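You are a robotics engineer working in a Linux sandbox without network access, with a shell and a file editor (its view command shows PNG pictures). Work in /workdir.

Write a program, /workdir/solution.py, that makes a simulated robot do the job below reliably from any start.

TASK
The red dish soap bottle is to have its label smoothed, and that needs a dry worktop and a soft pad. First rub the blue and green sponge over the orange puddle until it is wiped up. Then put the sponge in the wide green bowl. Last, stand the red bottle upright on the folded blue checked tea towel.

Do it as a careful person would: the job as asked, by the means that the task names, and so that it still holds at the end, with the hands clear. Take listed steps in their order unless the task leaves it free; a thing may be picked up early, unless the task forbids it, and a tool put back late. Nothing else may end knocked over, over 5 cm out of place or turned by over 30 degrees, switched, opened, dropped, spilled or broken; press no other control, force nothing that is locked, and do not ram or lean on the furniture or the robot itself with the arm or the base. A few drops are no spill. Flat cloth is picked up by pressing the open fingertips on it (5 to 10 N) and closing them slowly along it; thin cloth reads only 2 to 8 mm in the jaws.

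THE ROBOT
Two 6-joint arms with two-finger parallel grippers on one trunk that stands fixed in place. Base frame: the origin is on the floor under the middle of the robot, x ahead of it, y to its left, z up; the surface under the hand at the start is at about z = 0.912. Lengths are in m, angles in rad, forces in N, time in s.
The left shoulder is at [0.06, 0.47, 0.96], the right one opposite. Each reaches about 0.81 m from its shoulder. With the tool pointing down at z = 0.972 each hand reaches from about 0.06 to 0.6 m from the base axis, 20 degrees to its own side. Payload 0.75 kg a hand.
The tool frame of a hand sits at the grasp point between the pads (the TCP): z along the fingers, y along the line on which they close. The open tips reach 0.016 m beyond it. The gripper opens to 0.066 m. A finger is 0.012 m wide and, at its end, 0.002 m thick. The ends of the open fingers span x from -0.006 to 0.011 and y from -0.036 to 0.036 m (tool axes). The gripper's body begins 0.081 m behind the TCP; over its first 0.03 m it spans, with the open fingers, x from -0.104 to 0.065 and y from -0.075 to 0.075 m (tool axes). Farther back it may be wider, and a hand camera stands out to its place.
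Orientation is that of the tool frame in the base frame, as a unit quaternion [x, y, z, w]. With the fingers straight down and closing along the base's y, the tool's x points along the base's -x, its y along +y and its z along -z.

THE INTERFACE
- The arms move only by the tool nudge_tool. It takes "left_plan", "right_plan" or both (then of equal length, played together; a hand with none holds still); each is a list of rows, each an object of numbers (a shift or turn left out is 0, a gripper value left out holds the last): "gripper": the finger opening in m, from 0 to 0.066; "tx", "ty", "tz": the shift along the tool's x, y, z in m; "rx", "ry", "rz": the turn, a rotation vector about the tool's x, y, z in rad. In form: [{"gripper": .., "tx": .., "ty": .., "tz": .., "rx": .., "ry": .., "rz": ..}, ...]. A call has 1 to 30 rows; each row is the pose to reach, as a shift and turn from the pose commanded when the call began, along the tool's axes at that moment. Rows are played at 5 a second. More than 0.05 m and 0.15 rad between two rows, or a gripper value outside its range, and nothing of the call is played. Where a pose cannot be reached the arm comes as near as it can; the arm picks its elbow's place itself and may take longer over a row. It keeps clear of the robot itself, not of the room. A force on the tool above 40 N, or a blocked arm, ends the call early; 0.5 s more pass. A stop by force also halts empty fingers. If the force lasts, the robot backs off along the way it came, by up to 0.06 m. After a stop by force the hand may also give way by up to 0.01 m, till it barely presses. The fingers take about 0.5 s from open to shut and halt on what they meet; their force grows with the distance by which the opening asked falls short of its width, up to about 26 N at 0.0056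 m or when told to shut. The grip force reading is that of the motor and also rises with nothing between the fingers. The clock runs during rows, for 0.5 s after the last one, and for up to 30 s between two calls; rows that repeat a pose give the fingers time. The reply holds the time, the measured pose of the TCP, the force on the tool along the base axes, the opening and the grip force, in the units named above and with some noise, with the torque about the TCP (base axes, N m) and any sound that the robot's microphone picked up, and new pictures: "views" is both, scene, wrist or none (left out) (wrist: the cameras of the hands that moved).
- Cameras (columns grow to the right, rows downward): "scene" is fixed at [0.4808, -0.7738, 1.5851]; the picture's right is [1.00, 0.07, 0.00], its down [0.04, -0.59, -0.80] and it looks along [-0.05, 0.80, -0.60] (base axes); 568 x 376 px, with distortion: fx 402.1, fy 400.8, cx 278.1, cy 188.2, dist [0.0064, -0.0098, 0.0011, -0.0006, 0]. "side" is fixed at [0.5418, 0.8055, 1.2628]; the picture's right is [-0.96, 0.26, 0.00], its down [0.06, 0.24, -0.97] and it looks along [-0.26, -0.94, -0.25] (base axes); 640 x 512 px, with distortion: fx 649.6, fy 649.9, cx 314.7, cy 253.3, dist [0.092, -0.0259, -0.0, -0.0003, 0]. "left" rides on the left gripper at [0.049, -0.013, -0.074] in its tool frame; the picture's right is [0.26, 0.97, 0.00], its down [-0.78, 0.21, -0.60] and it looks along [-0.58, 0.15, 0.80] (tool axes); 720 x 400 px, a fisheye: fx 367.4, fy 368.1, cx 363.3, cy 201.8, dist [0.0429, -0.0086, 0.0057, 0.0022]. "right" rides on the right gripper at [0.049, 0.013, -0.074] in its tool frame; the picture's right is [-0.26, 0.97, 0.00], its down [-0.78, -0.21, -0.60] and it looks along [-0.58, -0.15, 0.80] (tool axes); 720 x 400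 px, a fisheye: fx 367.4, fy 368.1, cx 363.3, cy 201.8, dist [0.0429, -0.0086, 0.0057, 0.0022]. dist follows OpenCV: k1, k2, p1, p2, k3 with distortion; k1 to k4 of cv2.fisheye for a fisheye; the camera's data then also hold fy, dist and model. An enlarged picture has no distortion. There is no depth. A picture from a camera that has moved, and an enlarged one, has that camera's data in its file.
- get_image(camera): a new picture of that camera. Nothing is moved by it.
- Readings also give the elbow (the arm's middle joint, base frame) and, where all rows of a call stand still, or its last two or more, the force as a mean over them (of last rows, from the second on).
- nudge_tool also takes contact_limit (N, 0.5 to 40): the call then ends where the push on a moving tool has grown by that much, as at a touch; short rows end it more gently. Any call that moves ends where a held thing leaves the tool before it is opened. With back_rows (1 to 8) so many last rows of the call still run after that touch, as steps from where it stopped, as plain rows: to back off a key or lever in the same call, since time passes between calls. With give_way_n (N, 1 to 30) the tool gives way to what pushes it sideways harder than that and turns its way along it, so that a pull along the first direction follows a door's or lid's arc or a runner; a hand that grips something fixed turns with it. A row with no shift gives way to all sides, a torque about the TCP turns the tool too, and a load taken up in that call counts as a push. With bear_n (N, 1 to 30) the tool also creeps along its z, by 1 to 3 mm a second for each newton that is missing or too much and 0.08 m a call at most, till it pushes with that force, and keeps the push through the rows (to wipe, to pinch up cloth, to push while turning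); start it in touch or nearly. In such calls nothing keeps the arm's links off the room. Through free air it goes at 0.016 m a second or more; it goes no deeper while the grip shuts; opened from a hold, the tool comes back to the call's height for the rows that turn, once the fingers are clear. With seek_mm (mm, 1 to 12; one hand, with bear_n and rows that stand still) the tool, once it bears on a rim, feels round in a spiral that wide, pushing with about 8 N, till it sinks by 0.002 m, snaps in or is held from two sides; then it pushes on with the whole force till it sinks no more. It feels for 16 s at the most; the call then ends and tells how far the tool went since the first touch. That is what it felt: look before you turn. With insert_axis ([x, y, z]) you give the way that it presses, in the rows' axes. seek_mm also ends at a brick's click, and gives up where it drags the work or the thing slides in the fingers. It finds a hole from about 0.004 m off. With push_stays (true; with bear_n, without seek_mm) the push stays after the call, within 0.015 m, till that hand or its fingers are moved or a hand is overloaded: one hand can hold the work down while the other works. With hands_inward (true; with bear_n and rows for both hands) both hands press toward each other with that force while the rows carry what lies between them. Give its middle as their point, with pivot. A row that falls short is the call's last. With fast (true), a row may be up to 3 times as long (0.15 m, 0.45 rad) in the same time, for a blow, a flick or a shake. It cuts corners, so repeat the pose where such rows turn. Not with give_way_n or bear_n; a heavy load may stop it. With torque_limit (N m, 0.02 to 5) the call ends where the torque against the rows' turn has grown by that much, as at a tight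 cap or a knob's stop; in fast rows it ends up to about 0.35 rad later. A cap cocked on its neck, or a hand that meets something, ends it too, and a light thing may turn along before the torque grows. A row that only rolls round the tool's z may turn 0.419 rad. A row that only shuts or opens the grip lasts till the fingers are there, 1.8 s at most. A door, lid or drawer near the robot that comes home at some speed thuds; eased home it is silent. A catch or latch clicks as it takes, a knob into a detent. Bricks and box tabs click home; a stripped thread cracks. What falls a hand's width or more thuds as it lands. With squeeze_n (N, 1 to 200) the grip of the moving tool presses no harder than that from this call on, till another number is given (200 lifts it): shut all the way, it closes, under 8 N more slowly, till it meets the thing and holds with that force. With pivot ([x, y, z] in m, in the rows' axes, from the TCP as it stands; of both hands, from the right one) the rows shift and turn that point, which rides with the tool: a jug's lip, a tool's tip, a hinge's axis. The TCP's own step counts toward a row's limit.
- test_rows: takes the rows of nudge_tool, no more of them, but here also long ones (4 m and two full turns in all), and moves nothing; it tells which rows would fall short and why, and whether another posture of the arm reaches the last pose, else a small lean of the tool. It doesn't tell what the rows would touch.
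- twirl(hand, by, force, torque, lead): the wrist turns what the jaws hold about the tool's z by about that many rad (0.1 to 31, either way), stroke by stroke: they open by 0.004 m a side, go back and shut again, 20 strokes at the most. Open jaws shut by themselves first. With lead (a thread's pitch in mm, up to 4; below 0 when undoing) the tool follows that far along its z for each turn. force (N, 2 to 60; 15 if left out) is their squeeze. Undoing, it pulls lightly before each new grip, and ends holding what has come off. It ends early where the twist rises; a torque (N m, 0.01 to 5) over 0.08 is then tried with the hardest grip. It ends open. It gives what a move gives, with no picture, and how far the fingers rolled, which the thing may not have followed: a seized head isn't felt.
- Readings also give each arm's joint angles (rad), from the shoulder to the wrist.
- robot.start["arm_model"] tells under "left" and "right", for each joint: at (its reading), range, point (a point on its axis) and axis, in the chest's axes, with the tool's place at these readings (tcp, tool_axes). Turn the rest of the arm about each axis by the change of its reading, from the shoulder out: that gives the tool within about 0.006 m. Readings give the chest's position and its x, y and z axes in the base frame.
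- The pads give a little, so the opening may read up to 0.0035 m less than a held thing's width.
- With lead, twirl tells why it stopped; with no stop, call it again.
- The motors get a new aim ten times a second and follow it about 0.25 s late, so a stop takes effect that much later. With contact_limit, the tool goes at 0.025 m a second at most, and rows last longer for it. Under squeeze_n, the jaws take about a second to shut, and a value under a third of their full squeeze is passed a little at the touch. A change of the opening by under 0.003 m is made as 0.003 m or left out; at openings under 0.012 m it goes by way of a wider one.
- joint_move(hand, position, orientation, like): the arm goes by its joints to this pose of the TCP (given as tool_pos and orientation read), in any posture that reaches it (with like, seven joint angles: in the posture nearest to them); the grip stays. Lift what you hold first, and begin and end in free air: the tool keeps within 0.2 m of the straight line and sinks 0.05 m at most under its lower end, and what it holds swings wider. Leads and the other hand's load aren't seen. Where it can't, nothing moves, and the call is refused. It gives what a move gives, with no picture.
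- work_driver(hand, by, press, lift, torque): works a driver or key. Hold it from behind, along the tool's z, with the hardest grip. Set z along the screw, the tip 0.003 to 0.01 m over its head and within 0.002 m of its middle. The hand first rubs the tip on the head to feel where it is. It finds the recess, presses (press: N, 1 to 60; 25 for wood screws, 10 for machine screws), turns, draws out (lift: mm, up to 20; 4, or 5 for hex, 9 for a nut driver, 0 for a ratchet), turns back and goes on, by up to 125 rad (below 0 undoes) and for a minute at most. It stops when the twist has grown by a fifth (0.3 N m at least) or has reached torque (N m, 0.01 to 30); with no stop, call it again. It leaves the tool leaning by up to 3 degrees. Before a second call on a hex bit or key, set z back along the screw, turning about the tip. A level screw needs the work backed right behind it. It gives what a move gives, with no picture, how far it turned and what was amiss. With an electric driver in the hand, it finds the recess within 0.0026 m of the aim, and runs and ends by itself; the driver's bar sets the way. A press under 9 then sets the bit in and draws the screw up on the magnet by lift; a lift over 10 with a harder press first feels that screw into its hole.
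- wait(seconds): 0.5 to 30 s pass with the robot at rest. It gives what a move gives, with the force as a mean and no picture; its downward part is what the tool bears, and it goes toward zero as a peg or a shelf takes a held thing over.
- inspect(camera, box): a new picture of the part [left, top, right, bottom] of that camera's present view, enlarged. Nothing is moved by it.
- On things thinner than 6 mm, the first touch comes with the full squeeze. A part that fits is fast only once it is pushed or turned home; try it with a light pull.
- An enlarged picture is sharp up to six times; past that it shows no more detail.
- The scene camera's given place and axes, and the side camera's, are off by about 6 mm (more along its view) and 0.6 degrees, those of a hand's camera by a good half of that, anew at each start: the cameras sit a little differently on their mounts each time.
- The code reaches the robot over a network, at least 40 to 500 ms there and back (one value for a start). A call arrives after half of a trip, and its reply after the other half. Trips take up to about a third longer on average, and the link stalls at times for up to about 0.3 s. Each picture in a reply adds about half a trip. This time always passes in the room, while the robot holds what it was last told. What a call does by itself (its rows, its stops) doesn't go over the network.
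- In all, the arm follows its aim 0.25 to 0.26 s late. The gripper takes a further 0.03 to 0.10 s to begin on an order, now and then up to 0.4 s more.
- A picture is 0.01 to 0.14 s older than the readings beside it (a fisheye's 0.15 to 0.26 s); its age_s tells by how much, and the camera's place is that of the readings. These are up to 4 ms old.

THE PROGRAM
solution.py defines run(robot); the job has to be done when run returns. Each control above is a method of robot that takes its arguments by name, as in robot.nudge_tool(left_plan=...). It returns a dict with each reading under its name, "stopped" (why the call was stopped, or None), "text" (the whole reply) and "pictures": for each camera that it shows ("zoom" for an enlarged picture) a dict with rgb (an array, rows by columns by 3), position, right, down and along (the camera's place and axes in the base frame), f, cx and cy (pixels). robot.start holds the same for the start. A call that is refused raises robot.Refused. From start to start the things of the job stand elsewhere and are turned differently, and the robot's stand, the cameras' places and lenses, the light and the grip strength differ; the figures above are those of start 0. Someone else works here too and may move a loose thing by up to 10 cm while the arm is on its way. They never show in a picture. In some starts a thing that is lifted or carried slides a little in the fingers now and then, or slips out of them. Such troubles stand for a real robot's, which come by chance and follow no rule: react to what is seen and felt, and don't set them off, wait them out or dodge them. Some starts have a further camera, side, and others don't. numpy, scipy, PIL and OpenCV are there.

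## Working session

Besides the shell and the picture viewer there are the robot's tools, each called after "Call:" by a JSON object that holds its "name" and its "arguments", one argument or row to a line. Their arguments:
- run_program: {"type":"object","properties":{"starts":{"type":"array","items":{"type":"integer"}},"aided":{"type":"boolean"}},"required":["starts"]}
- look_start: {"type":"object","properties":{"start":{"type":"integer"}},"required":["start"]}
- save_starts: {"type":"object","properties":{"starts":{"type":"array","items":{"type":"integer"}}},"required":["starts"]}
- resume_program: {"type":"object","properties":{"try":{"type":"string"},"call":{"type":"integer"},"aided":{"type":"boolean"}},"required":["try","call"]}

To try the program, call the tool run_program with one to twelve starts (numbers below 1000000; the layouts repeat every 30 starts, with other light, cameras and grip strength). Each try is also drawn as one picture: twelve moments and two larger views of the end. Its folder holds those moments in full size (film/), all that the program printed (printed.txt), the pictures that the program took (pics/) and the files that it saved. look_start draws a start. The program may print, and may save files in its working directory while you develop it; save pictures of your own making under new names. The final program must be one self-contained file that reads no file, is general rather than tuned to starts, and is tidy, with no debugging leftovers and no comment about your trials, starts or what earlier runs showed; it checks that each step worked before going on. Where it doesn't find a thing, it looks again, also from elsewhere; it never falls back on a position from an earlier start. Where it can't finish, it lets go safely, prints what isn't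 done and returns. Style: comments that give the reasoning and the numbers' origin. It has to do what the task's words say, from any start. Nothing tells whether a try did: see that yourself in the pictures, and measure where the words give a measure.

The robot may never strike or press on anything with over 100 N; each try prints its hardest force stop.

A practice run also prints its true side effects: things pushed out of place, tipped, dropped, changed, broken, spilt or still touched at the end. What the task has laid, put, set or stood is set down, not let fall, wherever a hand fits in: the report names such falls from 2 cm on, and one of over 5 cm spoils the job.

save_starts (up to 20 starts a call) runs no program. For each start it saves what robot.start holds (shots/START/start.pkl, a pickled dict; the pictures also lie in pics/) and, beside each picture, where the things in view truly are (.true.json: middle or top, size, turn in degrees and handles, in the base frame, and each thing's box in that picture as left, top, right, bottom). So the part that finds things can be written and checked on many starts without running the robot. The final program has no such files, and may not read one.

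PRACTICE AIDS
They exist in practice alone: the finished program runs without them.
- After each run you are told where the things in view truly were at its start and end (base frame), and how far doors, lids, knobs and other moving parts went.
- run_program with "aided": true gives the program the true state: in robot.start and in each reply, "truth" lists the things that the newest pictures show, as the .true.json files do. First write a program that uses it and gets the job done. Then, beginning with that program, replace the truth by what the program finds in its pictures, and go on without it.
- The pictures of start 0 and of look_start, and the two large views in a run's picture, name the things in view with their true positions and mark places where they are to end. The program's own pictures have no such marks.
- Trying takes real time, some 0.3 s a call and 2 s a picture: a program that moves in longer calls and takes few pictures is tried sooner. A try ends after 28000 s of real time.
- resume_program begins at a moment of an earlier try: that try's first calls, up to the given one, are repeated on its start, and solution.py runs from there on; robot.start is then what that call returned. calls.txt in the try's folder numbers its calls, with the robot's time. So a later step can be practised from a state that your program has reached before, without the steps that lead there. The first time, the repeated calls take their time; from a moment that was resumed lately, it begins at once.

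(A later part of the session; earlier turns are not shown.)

```bash
cd /workdir && wc -l solution.py && python3 -m py_compile solution.py && grep -n "truth\|open(\|#D" solution.py | head; sed -n 1,140p solution.py
```

```text
1509 solution.py
"""Wipe up the puddle with the sponge, put the sponge in the bowl, stand the bottle on the towel.

Things are found by their colours and then placed exactly by fitting their outlines. The arms'
readings are off by some degrees, so each grasp is steered by the hand's own camera.

1. The right hand looks at the puddle from close by, and the fixed cameras are matched to it.
2. It takes the sponge across its width and rubs in lanes till no camera sees a trace.
3. It lowers the sponge into the bowl and feels that it has stayed there.
4. The hand that reaches best takes the bottle by its cap and carries it low to the towel. From a
   far place it is set down on the way, where the other hand takes over.

Every step ends with a check. If that fails, or a thing has slipped or been moved, the hands put
down what they hold, stand back, and the step begins again with a new look.
"""
import itertools
import re
from contextlib import suppress
from typing import NamedTuple

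import cv2
import numpy as np
from scipy.optimize import least_squares
from scipy.spatial import KDTree
from scipy.spatial.transform import Rotation

# ---------------------------------------------------------------------------------------------
# Dimensions (m). The robot's come from its data sheet and arm model, the things' were measured
# in pictures. Where a thing stands is always found anew.
# ---------------------------------------------------------------------------------------------
TABLE = 0.912
UP = np.array([0.0, 0.0, 1.0])
SHOULDER = {"left": np.array([0.06, 0.47, 0.96]), "right": np.array([0.06, -0.47, 0.96])}
UPPER_ARM, FOREARM, HAND = 0.3058, 0.300, 0.1997
OPEN = 0.066

SPONGE_L, SPONGE_W, SPONGE_H, SPONGE_PAD, SPONGE_CORNER = 0.0935, 0.063, 0.029, 0.0045, 0.008
BOWL_R, BOWL_H, BOWL_FOOT_R, BOWL_FLOOR = 0.114, 0.045, 0.05, 0.008
# The towel lies 3 mm thick, but its fold stands higher.
TOWEL_L, TOWEL_W, TOWEL_H, TOWEL_FOLD = 0.325, 0.23, 0.003, 0.016
# The red part of the bottle as ovals: height, half width, half thickness, squareness.
BOTTLE = np.array([[0.004, 0.038, 0.023, 2.6], [0.107, 0.039, 0.024, 2.6], [0.122, 0.039, 0.024, 2.6],
                   [0.133, 0.0376, 0.023, 2.5], [0.1876, 0.014, 0.014, 2.0]])
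NECK_R, CAP_R, NOZZLE_R, CAP_LOW, CAP_HIGH, BOTTLE_H = 0.0128, 0.0151, 0.0095, 0.195, 0.210, 0.225


def turn(axis, angle):
    return Rotation.from_euler(axis, angle).as_matrix()


def from_vector(rotation_vector):
    return Rotation.from_rotvec(rotation_vector).as_matrix()


def to_vector(rotation):
    return Rotation.from_matrix(rotation).as_rotvec()


def unit(v):
    return v / np.maximum(np.linalg.norm(v, axis=-1, keepdims=True), 1e-12)


def level(angle):
    return np.array([np.cos(angle), np.sin(angle), 0.0])


def bearing(v):
    return float(np.arctan2(v[1], v[0]))


def at_height(point, height):
    """The point of the same x and y that lies `height` over the worktop."""
    return np.array([point[0], point[1], TABLE + height])


def apart(a, b):
    """Distance along the worktop."""
    return float(np.hypot(a[0] - b[0], a[1] - b[1]))


def box(xs, ys, zs):
    return np.stack(np.meshgrid(xs, ys, zs, indexing="ij"), axis=-1).reshape(-1, 3).astype(float)


def oval(z, a, b, squareness=2.0, n=32):
    """A level superellipse."""
    t = np.arange(n) * 2 * np.pi / n
    ring = np.c_[np.cos(t), np.sin(t)]
    return np.c_[np.sign(ring) * abs(ring) ** (2 / squareness) * [a, b], np.full(n, z)]


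def rounded_rectangle(length, width, corner, z):
    t = (np.arange(24) + 0.5) * 2 * np.pi / 24
    centres = np.c_[np.sign(np.cos(t)) * (length / 2 - corner), np.sign(np.sin(t)) * (width / 2 - corner)]
    return np.c_[centres + corner * np.c_[np.cos(t), np.sin(t)], np.full(24, z)]


def hull_of(xy):
    return xy[cv2.convexHull(xy.astype(np.float32), returnPoints=False).ravel()]


def beyond_hull(hull, xy):
    """How far each point lies outside a convex outline (negative: inside)."""
    edges = np.roll(hull, -1, axis=0) - hull
    normals = unit(np.c_[edges[:, 1], -edges[:, 0]])
    return (xy @ normals.T - (hull * normals).sum(axis=1)).max(axis=1)


# ---------------------------------------------------------------------------------------------
# Pictures
# ---------------------------------------------------------------------------------------------
class View:
    """A picture, its camera, its colour maps, and the bodies that stand in its way."""

    def __init__(self, picture, pose=None):
        self.rgb = picture["rgb"]
        self.height, self.width = self.rgb.shape[:2]
        self.focal = np.array([picture["f"], picture.get("fy", picture["f"])], float)
        self.middle = np.array([picture["cx"], picture["cy"]], float)
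        self.fisheye = picture.get("model") == "fisheye"
        self.dist = np.array(picture.get("dist", np.zeros(5)), float)
        self.position, self.axes = pose or self.given_pose(picture)
        self.screens = []
        self.smooth = smooth = cv2.GaussianBlur(self.rgb.astype(np.float32), (0, 0), 0.8)
        # Worktop and robot are grey and fill most of the darker half: they give the colour cast.
        sample = smooth[::6, ::6].reshape(-1, 3) + 1
        grey = sample.mean(axis=1)
        dull = (np.ptp(sample, axis=1) < 0.35 * grey) & (grey < np.percentile(grey, 70))
        cast = np.median(sample[dull] / grey[dull, None], axis=0) if dull.sum() > 100 else np.ones(3)
        red, green, blue = np.moveaxis(smooth / cast.astype(np.float32), 2, 0)
        self.light = (red + green + blue) / 3
        # Signed maps for finding edges, in grey levels.
        self.greenness = green - np.maximum(red, blue)
        self.coolness = np.maximum(green, blue) - red
        self.redness = red - np.maximum(green, blue)
        # Over the bare worktop's, the puddle's warmth is 0.5, that of a film left of it 0.1 to 0.3.
        self.warmth = (red - blue) / (self.light + 10)
        # Masks by ratios, which don't depend on the light's strength. Typical ratios: pad 0.18
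        # and bowl 0.4 green, bottle 0.6 red, puddle 0.24 red and 0.5 against blue, worktop 0.
        red_ratio = self.redness / (red + 10)
        self.green = self.greenness > 0.075 * (green + 10)
```

Call:
{"name": "run_program", "arguments": {
  "starts": [1020,1021,1022,1023,1024,1025,1026,1027,1028,1029,1030,1031]
}}

```text
start 1020: the program ran to its end; ended at 173 s after 90 calls; force stops 0; side effects: none; picture: runs/038_start1020/film.png
truly, at the start (base frame, m): block sponge middle [0.28, -0.316, 0.928]; pasta bowl middle [0.55, -0.2, 0.934], turned -90.0 degrees; dish soap squeeze bottle middle [0.483, 0.019, 1.024], turned -1.0 degrees; tea towel middle [0.418, 0.25, 0.915], its own corners [[0.293, 0.092, 0.913], [0.298, 0.093, 0.915], [0.297, 0.1, 0.916], [0.297, 0.105, 0.918]], 26% lying open
truly, at the end (base frame, m): block sponge middle [0.555, -0.198, 0.938]; pasta bowl middle [0.55, -0.2, 0.934], turned -90.0 degrees; dish soap squeeze bottle middle [0.432, 0.251, 1.027], turned 15.0 degrees; tea towel middle [0.418, 0.25, 0.915], its own corners [[0.293, 0.092, 0.913], [0.298, 0.093, 0.915], [0.297, 0.1, 0.916], [0.297, 0.105, 0.918]], 26% lying open; dishwasher program dial middle [0.235, -0.395, 0.795], turned to 0.0 degrees (shut 0.0, open 240.0); tumbler middle [0.39, -0.54, 0.958], turned -90.0 degrees
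truly, parts that move: top left unit drawer slides from 0 (shut) to 600 (open) mm: 0 at the start, 0 to 0 on the way, 0 at the end; dial turns from 0 (shut) to 355 (open) degrees: 0 at the start, 0 to 0 on the way, 0 at the end; dishwasher program dial turns from 0 (shut) to 240 (open) degrees: 0 at the start, 0 to 0 on the way, 0 at the end
Done: the puddle is wiped up, the sponge is in the bowl, and the bottle stands on the towel.

start 1021: the program ran to its end; ended at 171 s after 101 calls; force stops 0; side effects: none; picture: runs/038_start1021/film.png
truly, at the start (base frame, m): block sponge middle [0.333, -0.234, 0.928]; pasta bowl middle [0.6, -0.2, 0.934], turned -90.0 degrees; dish soap squeeze bottle middle [0.492, 0.023, 1.024], turned 85.0 degrees; tea towel middle [0.468, 0.25, 0.915], its own corners [[0.343, 0.092, 0.913], [0.348, 0.093, 0.915], [0.347, 0.1, 0.916], [0.347, 0.105, 0.918]], 26% lying open; dishwasher program dial middle [0.285, -0.395, 0.795], turned to 0.0 degrees (shut 0.0, open 240.0)
truly, at the end (base frame, m): block sponge middle [0.607, -0.192, 0.941]; pasta bowl middle [0.6, -0.2, 0.934], turned -90.0 degrees; dish soap squeeze bottle middle [0.484, 0.25, 1.027], turned 104.0 degrees; tea towel middle [0.468, 0.25, 0.915], its own corners [[0.343, 0.092, 0.913], [0.348, 0.093, 0.915], [0.347, 0.1, 0.916], [0.347, 0.105, 0.918]], 26% lying open; dishwasher program dial middle [0.285, -0.395, 0.795], turned to 0.0 degrees (shut 0.0, open 240.0); tumbler middle [0.44, -0.54, 0.958], turned -90.0 degrees
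truly, parts that move: dishwasher program dial turns from 0 (shut) to 240 (open) degrees: 0 at the start, 0 to 0 on the way, 0 at the end; top left unit drawer slides from 0 (shut) to 600 (open) mm: 0 at the start, 0 to 0 on the way, 0 at the end; second left unit drawer slides from 0 (shut) to 600 (open) mm: 0 at the start, 0 to 0 on the way, 0 at the end; dial turns from 0 (shut) to 355 (open) degrees: 0 at the start, 0 to 0 on the way, 0 at the end
Done: the puddle is wiped up, the sponge is in the bowl, and the bottle stands on the towel.

start 1022: the program ran to its end; ended at 161 s after 97 calls; force stops 0; side effects: none; picture: runs/038_start1022/film.png
truly, at the start (base frame, m): block sponge middle [0.303, -0.248, 0.928]; pasta bowl middle [0.55, -0.15, 0.934], turned -90.0 degrees; dish soap squeeze bottle middle [0.526, 0.047, 1.024], turned -71.0 degrees; tea towel middle [0.418, 0.3, 0.915], its own corners [[0.293, 0.142, 0.913], [0.298, 0.143, 0.915], [0.297, 0.15, 0.916], [0.297, 0.155, 0.918]], 26% lying open; tumbler middle [0.39, -0.49, 0.958], turned -90.0 degrees
truly, at the end (base frame, m): block sponge middle [0.548, -0.162, 0.941]; pasta bowl middle [0.55, -0.15, 0.934], turned -90.0 degrees; dish soap squeeze bottle middle [0.413, 0.293, 1.028], turned -59.0 degrees; tea towel middle [0.418, 0.3, 0.915], its own corners [[0.293, 0.142, 0.913], [0.298, 0.143, 0.915], [0.297, 0.15, 0.916], [0.297, 0.155, 0.918]], 26% lying open; dishwasher program dial middle [0.235, -0.345, 0.795], turned to 0.0 degrees (shut 0.0, open 240.0); tumbler middle [0.39, -0.49, 0.958], turned -90.0 degrees
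truly, parts that move: top left unit drawer slides from 0 (shut) to 600 (open) mm: 0 at the start, 0 to 0 on the way, 0 at the end; dishwasher power button slides from 0 (shut) to 2 (open) mm: -0 at the start, -0 to -0 on the way, -0 at the end; dishwasher program dial turns from 0 (shut) to 240 (open) degrees: 0 at the start, 0 to 0 on the way, 0 at the end; dishwasher start button slides from 0 (shut) to 2 (open) mm: -0 at the start, -0 to -0 on the way, -0 at the end; second left unit drawer slides from 0 (shut) to 600 (open) mm: 0 at the start, 0 to 0 on the way, 0 at the end; dial turns from 0 (shut) to 355 (open) degrees: 0 at the start, 0 to 0 on the way, 0 at the end
Done: the puddle is wiped up, the sponge is in the bowl, and the bottle stands on the towel.

start 1023: the program ran to its end; ended at 173 s after 116 calls; force stops 0; side effects: none; picture: runs/038_start1023/film.png
truly, at the start (base frame, m): block sponge middle [0.467, -0.315, 0.928]; pasta bowl middle [0.65, -0.25, 0.934], turned -90.0 degrees; dish soap squeeze bottle middle [0.63, -0.084, 1.024], turned -2.0 degrees; tea towel middle [0.518, 0.2, 0.915], its own corners [[0.393, 0.042, 0.913], [0.398, 0.043, 0.915], [0.397, 0.05, 0.916], [0.397, 0.055, 0.918]], 26% lying open; dishwasher program dial middle [0.335, -0.445, 0.795], turned to 0.0 degrees (shut 0.0, open 240.0)
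truly, at the end (base frame, m): block sponge middle [0.655, -0.243, 0.939]; pasta bowl middle [0.65, -0.25, 0.934], turned -90.0 degrees; dish soap squeeze bottle middle [0.53, 0.195, 1.027], turned 28.0 degrees; tea towel middle [0.518, 0.2, 0.915], its own corners [[0.393, 0.042, 0.913], [0.398, 0.043, 0.915], [0.397, 0.05, 0.916], [0.397, 0.055, 0.918]], 26% lying open; dishwasher program dial middle [0.335, -0.445, 0.795], turned to 0.0 degrees (shut 0.0, open 240.0); tumbler middle [0.49, -0.59, 0.958], turned -90.0 degrees
truly, parts that move: dishwasher program dial turns from 0 (shut) to 240 (open) degrees: 0 at the start, 0 to 0 on the way, 0 at the end; top left unit drawer slides from 0 (shut) to 600 (open) mm: 0 at the start, 0 to 0 on the way, 0 at the end; second left unit drawer slides from 0 (shut) to 600 (open) mm: 0 at the start, 0 to 0 on the way, 0 at the end; dial turns from 0 (shut) to 355 (open) degrees: 0 at the start, 0 to 0 on the way, 0 at the end
Done: the puddle is wiped up, the sponge is in the bowl, and the bottle stands on the towel.

start 1024: the program ran to its end; ended at 241 s after 167 calls; force stops 0; side effects: none; picture: runs/038_start1024/film.png
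truly, at the start (base frame, m): block sponge middle [0.339, -0.168, 0.928]; pasta bowl middle [0.6, -0.2, 0.934], turned -90.0 degrees; dish soap squeeze bottle middle [0.563, -0.024, 1.024], turned 101.0 degrees; tea towel middle [0.468, 0.25, 0.915], its own corners [[0.343, 0.092, 0.913], [0.348, 0.093, 0.915], [0.347, 0.1, 0.916], [0.347, 0.105, 0.918]], 26% lying open; dishwasher program dial middle [0.285, -0.395, 0.795], turned to 0.0 degrees (shut 0.0, open 240.0); tumbler middle [0.44, -0.54, 0.958], turned -90.0 degrees
truly, at the end (base frame, m): block sponge middle [0.599, -0.195, 0.937]; pasta bowl middle [0.6, -0.2, 0.934], turned -90.0 degrees; dish soap squeeze bottle middle [0.48, 0.25, 1.027], turned 130.0 degrees; tea towel middle [0.468, 0.25, 0.915], its own corners [[0.343, 0.092, 0.913], [0.348, 0.093, 0.915], [0.347, 0.1, 0.916], [0.348, 0.104, 0.918]], 26% lying open; dishwasher program dial middle [0.285, -0.395, 0.795], turned to 0.0 degrees (shut 0.0, open 240.0); tumbler middle [0.44, -0.54, 0.958], turned -90.0 degrees
truly, parts that move: dishwasher program dial turns from 0 (shut) to 240 (open) degrees: 0 at the start, 0 to 0 on the way, 0 at the end; top left unit drawer slides from 0 (shut) to 600 (open) mm: 0 at the start, 0 to 0 on the way, 0 at the end; second left unit drawer slides from 0 (shut) to 600 (open) mm: 0 at the start, 0 to 0 on the way, 0 at the end; dial turns from 0 (shut) to 355 (open) degrees: 0 at the start, 0 to 0 on the way, 0 at the end
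Setback: the bottle slipped out of the fingers.
Setback: the bottle has slid in the fingers.
Done: the puddle is wiped up, the sponge is in the bowl, and the bottle stands on the towel.

start 1025: the program ran to its end; ended at 144 s after 95 calls; force stops 0; side effects: none; picture: runs/038_start1025/film.png
truly, at the start (base frame, m): block sponge middle [0.332, -0.26, 0.928]; pasta bowl middle [0.55, -0.15, 0.934], turned -90.0 degrees; dish soap squeeze bottle middle [0.467, 0.081, 1.024], turned -121.0 degrees; tea towel middle [0.418, 0.3, 0.915], its own corners [[0.293, 0.142, 0.913], [0.298, 0.143, 0.915], [0.297, 0.15, 0.916], [0.297, 0.155, 0.918]], 26% lying open
truly, at the end (base frame, m): block sponge middle [0.546, -0.143, 0.938]; pasta bowl middle [0.55, -0.15, 0.934], turned -90.0 degrees; dish soap squeeze bottle middle [0.42, 0.294, 1.027], turned -103.0 degrees; tea towel middle [0.418, 0.3, 0.915], its own corners [[0.293, 0.142, 0.913], [0.298, 0.143, 0.915], [0.297, 0.15, 0.916], [0.297, 0.155, 0.918]], 26% lying open; tumbler middle [0.39, -0.49, 0.958], turned -90.0 degrees; dishwasher program dial middle [0.235, -0.345, 0.795], turned to 0.0 degrees (shut 0.0, open 240.0)
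truly, parts that move: top left unit drawer slides from 0 (shut) to 600 (open) mm: 0 at the start, 0 to 0 on the way, 0 at the end; dishwasher program dial turns from 0 (shut) to 240 (open) degrees: 0 at the start, 0 to 0 on the way, 0 at the end; second left unit drawer slides from 0 (shut) to 600 (open) mm: 0 at the start, 0 to 0 on the way, 0 at the end; dial turns from 0 (shut) to 355 (open) degrees: 0 at the start, 0 to 0 on the way, 0 at the end
Done: the puddle is wiped up, the sponge is in the bowl, and the bottle stands on the towel.

start 1026: the program ran to its end; ended at 225 s after 143 calls; force stops 0; side effects: none; picture: runs/038_start1026/film.png
truly, at the start (base frame, m): block sponge middle [0.488, -0.197, 0.928]; pasta bowl middle [0.65, -0.2, 0.934], turned -90.0 degrees; dish soap squeeze bottle middle [0.638, 0.029, 1.024], turned 169.0 degrees; tea towel middle [0.518, 0.25, 0.915], its own corners [[0.393, 0.092, 0.913], [0.398, 0.093, 0.915], [0.397, 0.1, 0.916], [0.397, 0.105, 0.918]], 26% lying open
truly, at the end (base frame, m): block sponge middle [0.657, -0.201, 0.937]; pasta bowl middle [0.654, -0.205, 0.934], turned -97.0 degrees; dish soap squeeze bottle middle [0.537, 0.253, 1.027], turned -171.0 degrees; tea towel middle [0.518, 0.25, 0.915], its own corners [[0.393, 0.092, 0.913], [0.398, 0.093, 0.915], [0.397, 0.1, 0.916], [0.397, 0.105, 0.918]], 26% lying open; dishwasher program dial middle [0.335, -0.395, 0.795], turned to 0.0 degrees (shut 0.0, open 240.0); tumbler middle [0.49, -0.54, 0.958], turned -90.0 degrees
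truly, parts that move: dishwasher program dial turns from 0 (shut) to 240 (open) degrees: 0 at the start, 0 to 0 on the way, 0 at the end; top left unit drawer slides from 0 (shut) to 600 (open) mm: 0 at the start, 0 to 0 on the way, 0 at the end; second left unit drawer slides from 0 (shut) to 600 (open) mm: 0 at the start, 0 to 0 on the way, 0 at the end; dial turns from 0 (shut) to 355 (open) degrees: 0 at the start, 0 to 0 on the way, 0 at the end
Done: the puddle is wiped up, the sponge is in the bowl, and the bottle stands on the towel.

start 1027: the program ran to its end; ended at 172 s after 113 calls; force stops 0; side effects: none; picture: runs/038_start1027/film.png
truly, at the start (base frame, m): block sponge middle [0.364, -0.32, 0.928]; pasta bowl middle [0.65, -0.25, 0.934], turned -90.0 degrees; dish soap squeeze bottle middle [0.588, -0.03, 1.024], turned 148.0 degrees; tea towel middle [0.518, 0.2, 0.915], its own corners [[0.393, 0.042, 0.913], [0.398, 0.043, 0.915], [0.397, 0.05, 0.916], [0.397, 0.055, 0.918]], 26% lying open; dishwasher program dial middle [0.335, -0.445, 0.795], turned to 0.0 degrees (shut 0.0, open 240.0)
truly, at the end (base frame, m): block sponge middle [0.656, -0.25, 0.938]; pasta bowl middle [0.65, -0.25, 0.934], turned -90.0 degrees; dish soap squeeze bottle middle [0.524, 0.193, 1.027], turned 171.0 degrees; tea towel middle [0.518, 0.2, 0.915], its own corners [[0.393, 0.042, 0.913], [0.398, 0.043, 0.915], [0.397, 0.05, 0.916], [0.397, 0.055, 0.918]], 26% lying open; dishwasher program dial middle [0.335, -0.445, 0.795], turned to 0.0 degrees (shut 0.0, open 240.0); tumbler middle [0.49, -0.59, 0.958], turned -90.0 degrees
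truly, parts that move: dishwasher program dial turns from 0 (shut) to 240 (open) degrees: 0 at the start, 0 to 0 on the way, 0 at the end; top left unit drawer slides from 0 (shut) to 600 (open) mm: 0 at the start, 0 to 0 on the way, 0 at the end; dishwasher power button slides from 0 (shut) to 2 (open) mm: -0 at the start, -0 to -0 on the way, -0 at the end; dishwasher start button slides from 0 (shut) to 2 (open) mm: -0 at the start, -0 to -0 on the way, -0 at the end; second left unit drawer slides from 0 (shut) to 600 (open) mm: 0 at the start, 0 to 0 on the way, 0 at the end; dial turns from 0 (shut) to 355 (open) degrees: 0 at the start, 0 to 0 on the way, 0 at the end
Done: the puddle is wiped up, the sponge is in the bowl, and the bottle stands on the towel.

start 1028: the program ran to its end; ended at 219 s after 119 calls; force stops 0; side effects: none; picture: runs/038_start1028/film.png
truly, at the start (base frame, m): block sponge middle [0.406, -0.136, 0.928]; pasta bowl middle [0.65, -0.15, 0.934], turned -90.0 degrees; dish soap squeeze bottle middle [0.58, 0.028, 1.024], turned 15.0 degrees; tea towel middle [0.518, 0.3, 0.915], its own corners [[0.393, 0.142, 0.913], [0.398, 0.143, 0.915], [0.397, 0.15, 0.916], [0.397, 0.155, 0.918]], 26% lying open; dishwasher program dial middle [0.335, -0.345, 0.795], turned to 0.0 degrees (shut 0.0, open 240.0)
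truly, at the end (base frame, m): block sponge middle [0.662, -0.159, 0.942]; pasta bowl middle [0.65, -0.15, 0.934], turned -90.0 degrees; dish soap squeeze bottle middle [0.524, 0.307, 1.028], turned 40.0 degrees; tea towel middle [0.518, 0.3, 0.915], its own corners [[0.393, 0.142, 0.913], [0.398, 0.143, 0.915], [0.397, 0.15, 0.916], [0.397, 0.154, 0.918]], 26% lying open; dishwasher power button middle [0.344, -0.285, 0.789], slid to -0.0 (shut 0.0, open 0.002); dishwasher program dial middle [0.335, -0.345, 0.795], turned to 0.0 degrees (shut 0.0, open 240.0); tumbler middle [0.49, -0.49, 0.958], turned -90.0 degrees
truly, parts that move: dishwasher program dial turns from 0 (shut) to 240 (open) degrees: 0 at the start, 0 to 0 on the way, 0 at the end; top left unit drawer slides from 0 (shut) to 600 (open) mm: 0 at the start, 0 to 0 on the way, 0 at the end; second left unit drawer slides from 0 (shut) to 600 (open) mm: 0 at the start, 0 to 0 on the way, 0 at the end; dial turns from 0 (shut) to 355 (open) degrees: 0 at the start, 0 to 0 on the way, 0 at the end; dishwasher power button slides from 0 (shut) to 2 (open) mm: -0 at the start, -0 to -0 on the way, -0 at the end
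Done: the puddle is wiped up, the sponge is in the bowl, and the bottle stands on the towel.

start 1029: the program ran to its end; ended at 181 s after 88 calls; force stops 0; side effects: none; picture: runs/038_start1029/film.png
truly, at the start (base frame, m): block sponge middle [0.306, -0.244, 0.928]; pasta bowl middle [0.6, -0.15, 0.934], turned -90.0 degrees; dish soap squeeze bottle middle [0.531, 0.086, 1.024], turned -10.0 degrees; tea towel middle [0.468, 0.3, 0.915], its own corners [[0.343, 0.142, 0.913], [0.348, 0.143, 0.915], [0.347, 0.15, 0.916], [0.347, 0.155, 0.918]], 26% lying open; dishwasher program dial middle [0.285, -0.345, 0.795], turned to 0.0 degrees (shut 0.0, open 240.0)
truly, at the end (base frame, m): block sponge middle [0.604, -0.147, 0.938]; pasta bowl middle [0.6, -0.15, 0.934], turned -90.0 degrees; dish soap squeeze bottle middle [0.484, 0.308, 1.027], turned 8.0 degrees; tea towel middle [0.468, 0.3, 0.915], its own corners [[0.343, 0.142, 0.913], [0.348, 0.143, 0.915], [0.347, 0.15, 0.916], [0.347, 0.155, 0.918]], 26% lying open; dishwasher program dial middle [0.285, -0.345, 0.795], turned to 0.0 degrees (shut 0.0, open 240.0); tumbler middle [0.44, -0.49, 0.958], turned -90.0 degrees
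truly, parts that move: dishwasher program dial turns from 0 (shut) to 240 (open) degrees: 0 at the start, 0 to 0 on the way, 0 at the end; top left unit drawer slides from 0 (shut) to 600 (open) mm: 0 at the start, 0 to 0 on the way, 0 at the end; dishwasher power button slides from 0 (shut) to 2 (open) mm: -0 at the start, -0 to -0 on the way, -0 at the end; dishwasher start button slides from 0 (shut) to 2 (open) mm: -0 at the start, -0 to -0 on the way, -0 at the end; second left unit drawer slides from 0 (shut) to 600 (open) mm: 0 at the start, 0 to 0 on the way, 0 at the end; dial turns from 0 (shut) to 355 (open) degrees: 0 at the start, 0 to 0 on the way, 0 at the end
Done: the puddle is wiped up, the sponge is in the bowl, and the bottle stands on the towel.

start 1030: the program ran to its end; ended at 221 s after 122 calls; force stops 0; side effects: none; picture: runs/038_start1030/film.png
truly, at the start (base frame, m): block sponge middle [0.377, -0.235, 0.928]; pasta bowl middle [0.65, -0.2, 0.934], turned -90.0 degrees; dish soap squeeze bottle middle [0.601, 0.043, 1.024], turned -174.0 degrees; tea towel middle [0.518, 0.25, 0.915], its own corners [[0.393, 0.092, 0.913], [0.398, 0.093, 0.915], [0.397, 0.1, 0.916], [0.397, 0.105, 0.918]], 26% lying open; dishwasher program dial middle [0.335, -0.395, 0.795], turned to 0.0 degrees (shut 0.0, open 240.0)
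truly, at the end (base frame, m): block sponge middle [0.659, -0.199, 0.94]; pasta bowl middle [0.65, -0.2, 0.934], turned -90.0 degrees; dish soap squeeze bottle middle [0.531, 0.252, 1.027], turned -149.0 degrees; tea towel middle [0.518, 0.25, 0.915], its own corners [[0.393, 0.092, 0.913], [0.398, 0.093, 0.915], [0.397, 0.1, 0.916], [0.397, 0.105, 0.918]], 26% lying open; dishwasher program dial middle [0.335, -0.395, 0.795], turned to 0.0 degrees (shut 0.0, open 240.0); tumbler middle [0.49, -0.54, 0.958], turned -90.0 degrees
truly, parts that move: dishwasher program dial turns from 0 (shut) to 240 (open) degrees: 0 at the start, 0 to 0 on the way, 0 at the end; top left unit drawer slides from 0 (shut) to 600 (open) mm: 0 at the start, 0 to 0 on the way, 0 at the end; second left unit drawer slides from 0 (shut) to 600 (open) mm: 0 at the start, 0 to 0 on the way, 0 at the end; dial turns from 0 (shut) to 355 (open) degrees: 0 at the start, 0 to 0 on the way, 0 at the end
Done: the puddle is wiped up, the sponge is in the bowl, and the bottle stands on the towel.

start 1031: the program ran to its end; ended at 208 s after 142 calls; force stops 0; side effects: none; picture: runs/038_start1031/film.png
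truly, at the start (base frame, m): block sponge middle [0.355, -0.325, 0.928]; pasta bowl middle [0.65, -0.25, 0.934], turned -90.0 degrees; dish soap squeeze bottle middle [0.604, -0.078, 1.024], turned 165.0 degrees; tea towel middle [0.518, 0.2, 0.915], its own corners [[0.393, 0.042, 0.913], [0.398, 0.043, 0.915], [0.397, 0.05, 0.916], [0.397, 0.055, 0.918]], 26% lying open; dishwasher program dial middle [0.335, -0.445, 0.795], turned to 0.0 degrees (shut 0.0, open 240.0)
truly, at the end (base frame, m): block sponge middle [0.656, -0.252, 0.938]; pasta bowl middle [0.65, -0.25, 0.934], turned -90.0 degrees; dish soap squeeze bottle middle [0.526, 0.204, 1.027], turned -169.0 degrees; tea towel middle [0.518, 0.2, 0.915], its own corners [[0.393, 0.042, 0.913], [0.398, 0.043, 0.915], [0.397, 0.05, 0.916], [0.397, 0.055, 0.918]], 26% lying open; dishwasher program dial middle [0.335, -0.445, 0.795], turned to 0.0 degrees (shut 0.0, open 240.0); tumbler middle [0.49, -0.59, 0.958], turned -90.0 degrees
truly, parts that move: dishwasher program dial turns from 0 (shut) to 240 (open) degrees: 0 at the start, 0 to 0 on the way, 0 at the end; top left unit drawer slides from 0 (shut) to 600 (open) mm: 0 at the start, 0 to 0 on the way, 0 at the end; dishwasher power button slides from 0 (shut) to 2 (open) mm: -0 at the start, -0 to -0 on the way, -0 at the end; dishwasher start button slides from 0 (shut) to 2 (open) mm: -0 at the start, -0 to -0 on the way, -0 at the end; second left unit drawer slides from 0 (shut) to 600 (open) mm: 0 at the start, 0 to 0 on the way, 0 at the end; dial turns from 0 (shut) to 355 (open) degrees: 0 at the start, 0 to 0 on the way, 0 at the end
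Setback: the bottle slipped out of the fingers.
Done: the puddle is wiped up, the sponge is in the bowl, and the bottle stands on the towel.
```

```bash
cd /workdir && ls runs/038_start1020 runs/038_start1020/film runs/038_start1020/pics | head -80; cat dev/mont.py
```

```text
runs/038_start1020:
calls.txt
film
film.png
pics
printed.txt
solution.py

runs/038_start1020/film:
00_0s.png
01_9s.png
02_18s.png
03_34s.png
04_52s.png
05_79s.png
06_91s.png
07_112s.png
08_114s.png
09_129s.png
10_155s.png
11_173s.png

runs/038_start1020/pics:
000_left.json
000_left.png
000_right.json
000_right.png
000_scene.json
000_scene.png
000_side.json
000_side.png
004_scene.json
004_scene.png
005_scene.json
005_scene.png
006_scene.json
006_scene.png
007_scene.json
007_scene.png
008_side.json
008_side.png
010_right.json
010_right.png
013_scene.json
013_scene.png
014_scene.json
014_scene.png
015_scene.json
015_scene.png
017_right.json
017_right.png
020_right.json
020_right.png
022_right.json
022_right.png
025_right.json
025_right.png
028_scene.json
028_scene.png
029_scene.json
029_scene.png
047_scene.json
047_scene.png
048_side.json
048_side.png
049_left.json
049_left.png
050_scene.json
050_scene.png
051_scene.json
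051_scene.png
055_scene.json
055_scene.png
068_scene.json
068_scene.png
069_scene.json
069_scene.png
070_scene.json
070_scene.png
071_scene.json
import sys,cv2,numpy as np,glob
def mont(files,cols=3,w=560,out='/workdir/dev/b.png'):
    ims=[]
    for f in files:
        im=cv2.imread(f); h=int(w*400/720); k=min(w/im.shape[1],h/im.shape[0]); im=cv2.resize(im,None,fx=k,fy=k,interpolation=cv2.INTER_AREA)
        c=np.zeros((h,w,3),np.uint8); c[:im.shape[0],:im.shape[1]]=im[:h,:w]
        cv2.putText(c,'/'.join(f.split('/')[1:])[-34:],(3,h-6),0,0.45,(0,255,255),1); ims.append(c)
    while len(ims)%cols: ims.append(np.zeros_like(ims[0]))
    cv2.imwrite(out,np.vstack([np.hstack(ims[i:i+cols]) for i in range(0,len(ims),cols)]))
if __name__=='__main__':
    mont([f for a in sys.argv[3:] for f in sorted(glob.glob(a))],int(sys.argv[1]),int(sys.argv[2]))
```

View /workdir/runs/038_start1024/film.png

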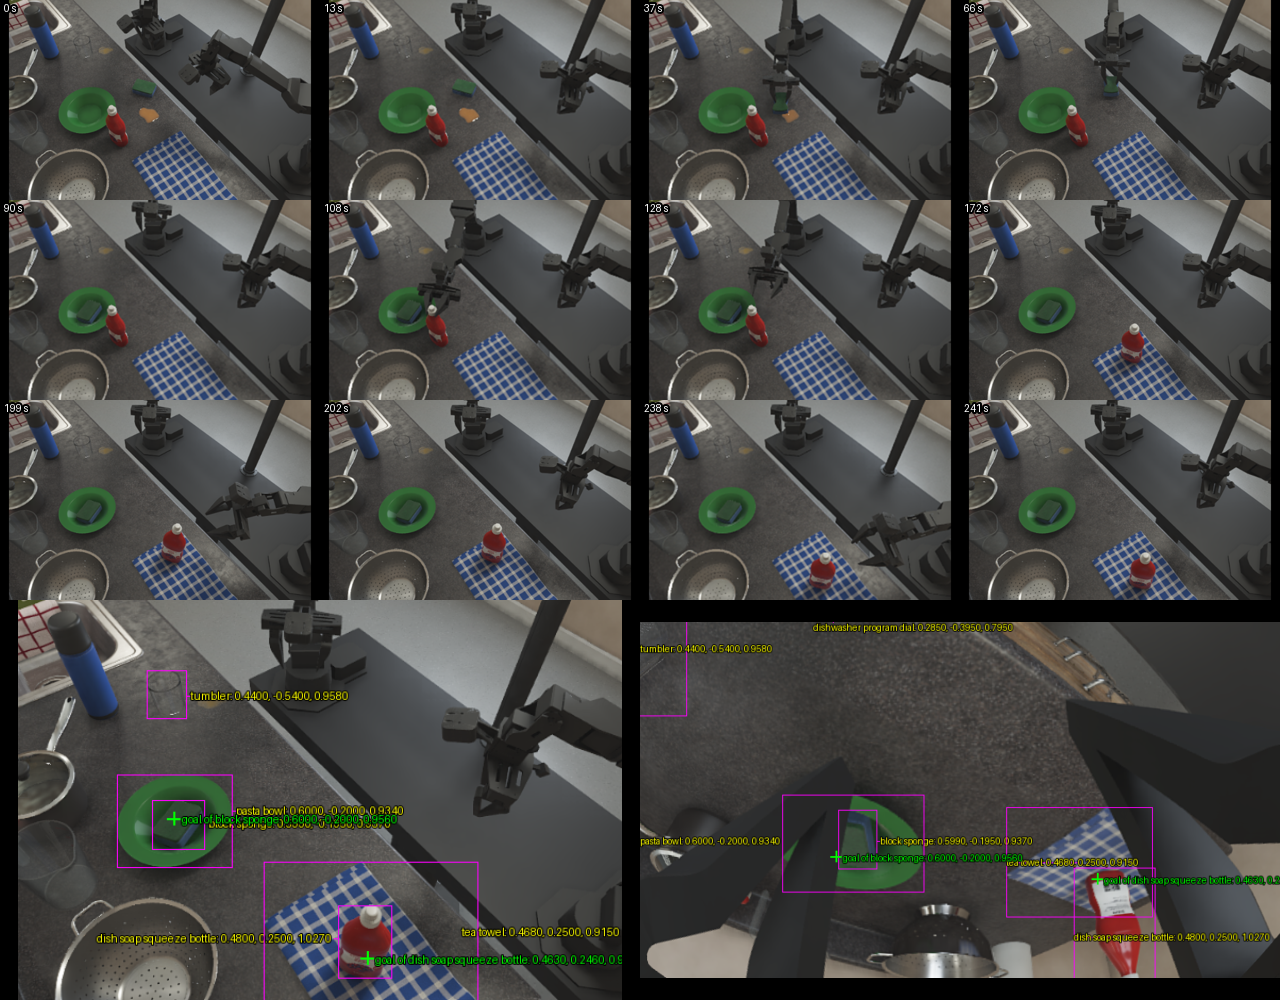

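```bash
cd /workdir && f=""; for s in 1020 1021 1022 1023 1024 1025; do f="$f runs/038_start$s/film/00_* runs/038_start$s/film/11_*"; done; python3 dev/mont.py 4 480 $f && cp dev/b.png dev/b1.png; f=""; for s in 1026 1027 1028 1029 1030 1031; do f="$f runs/038_start$s/film/00_* runs/038_start$s/film/11_*"; done; python3 dev/mont.py 4 480 $f && cp dev/b.png dev/b2.png
```

```text
(no output)
```

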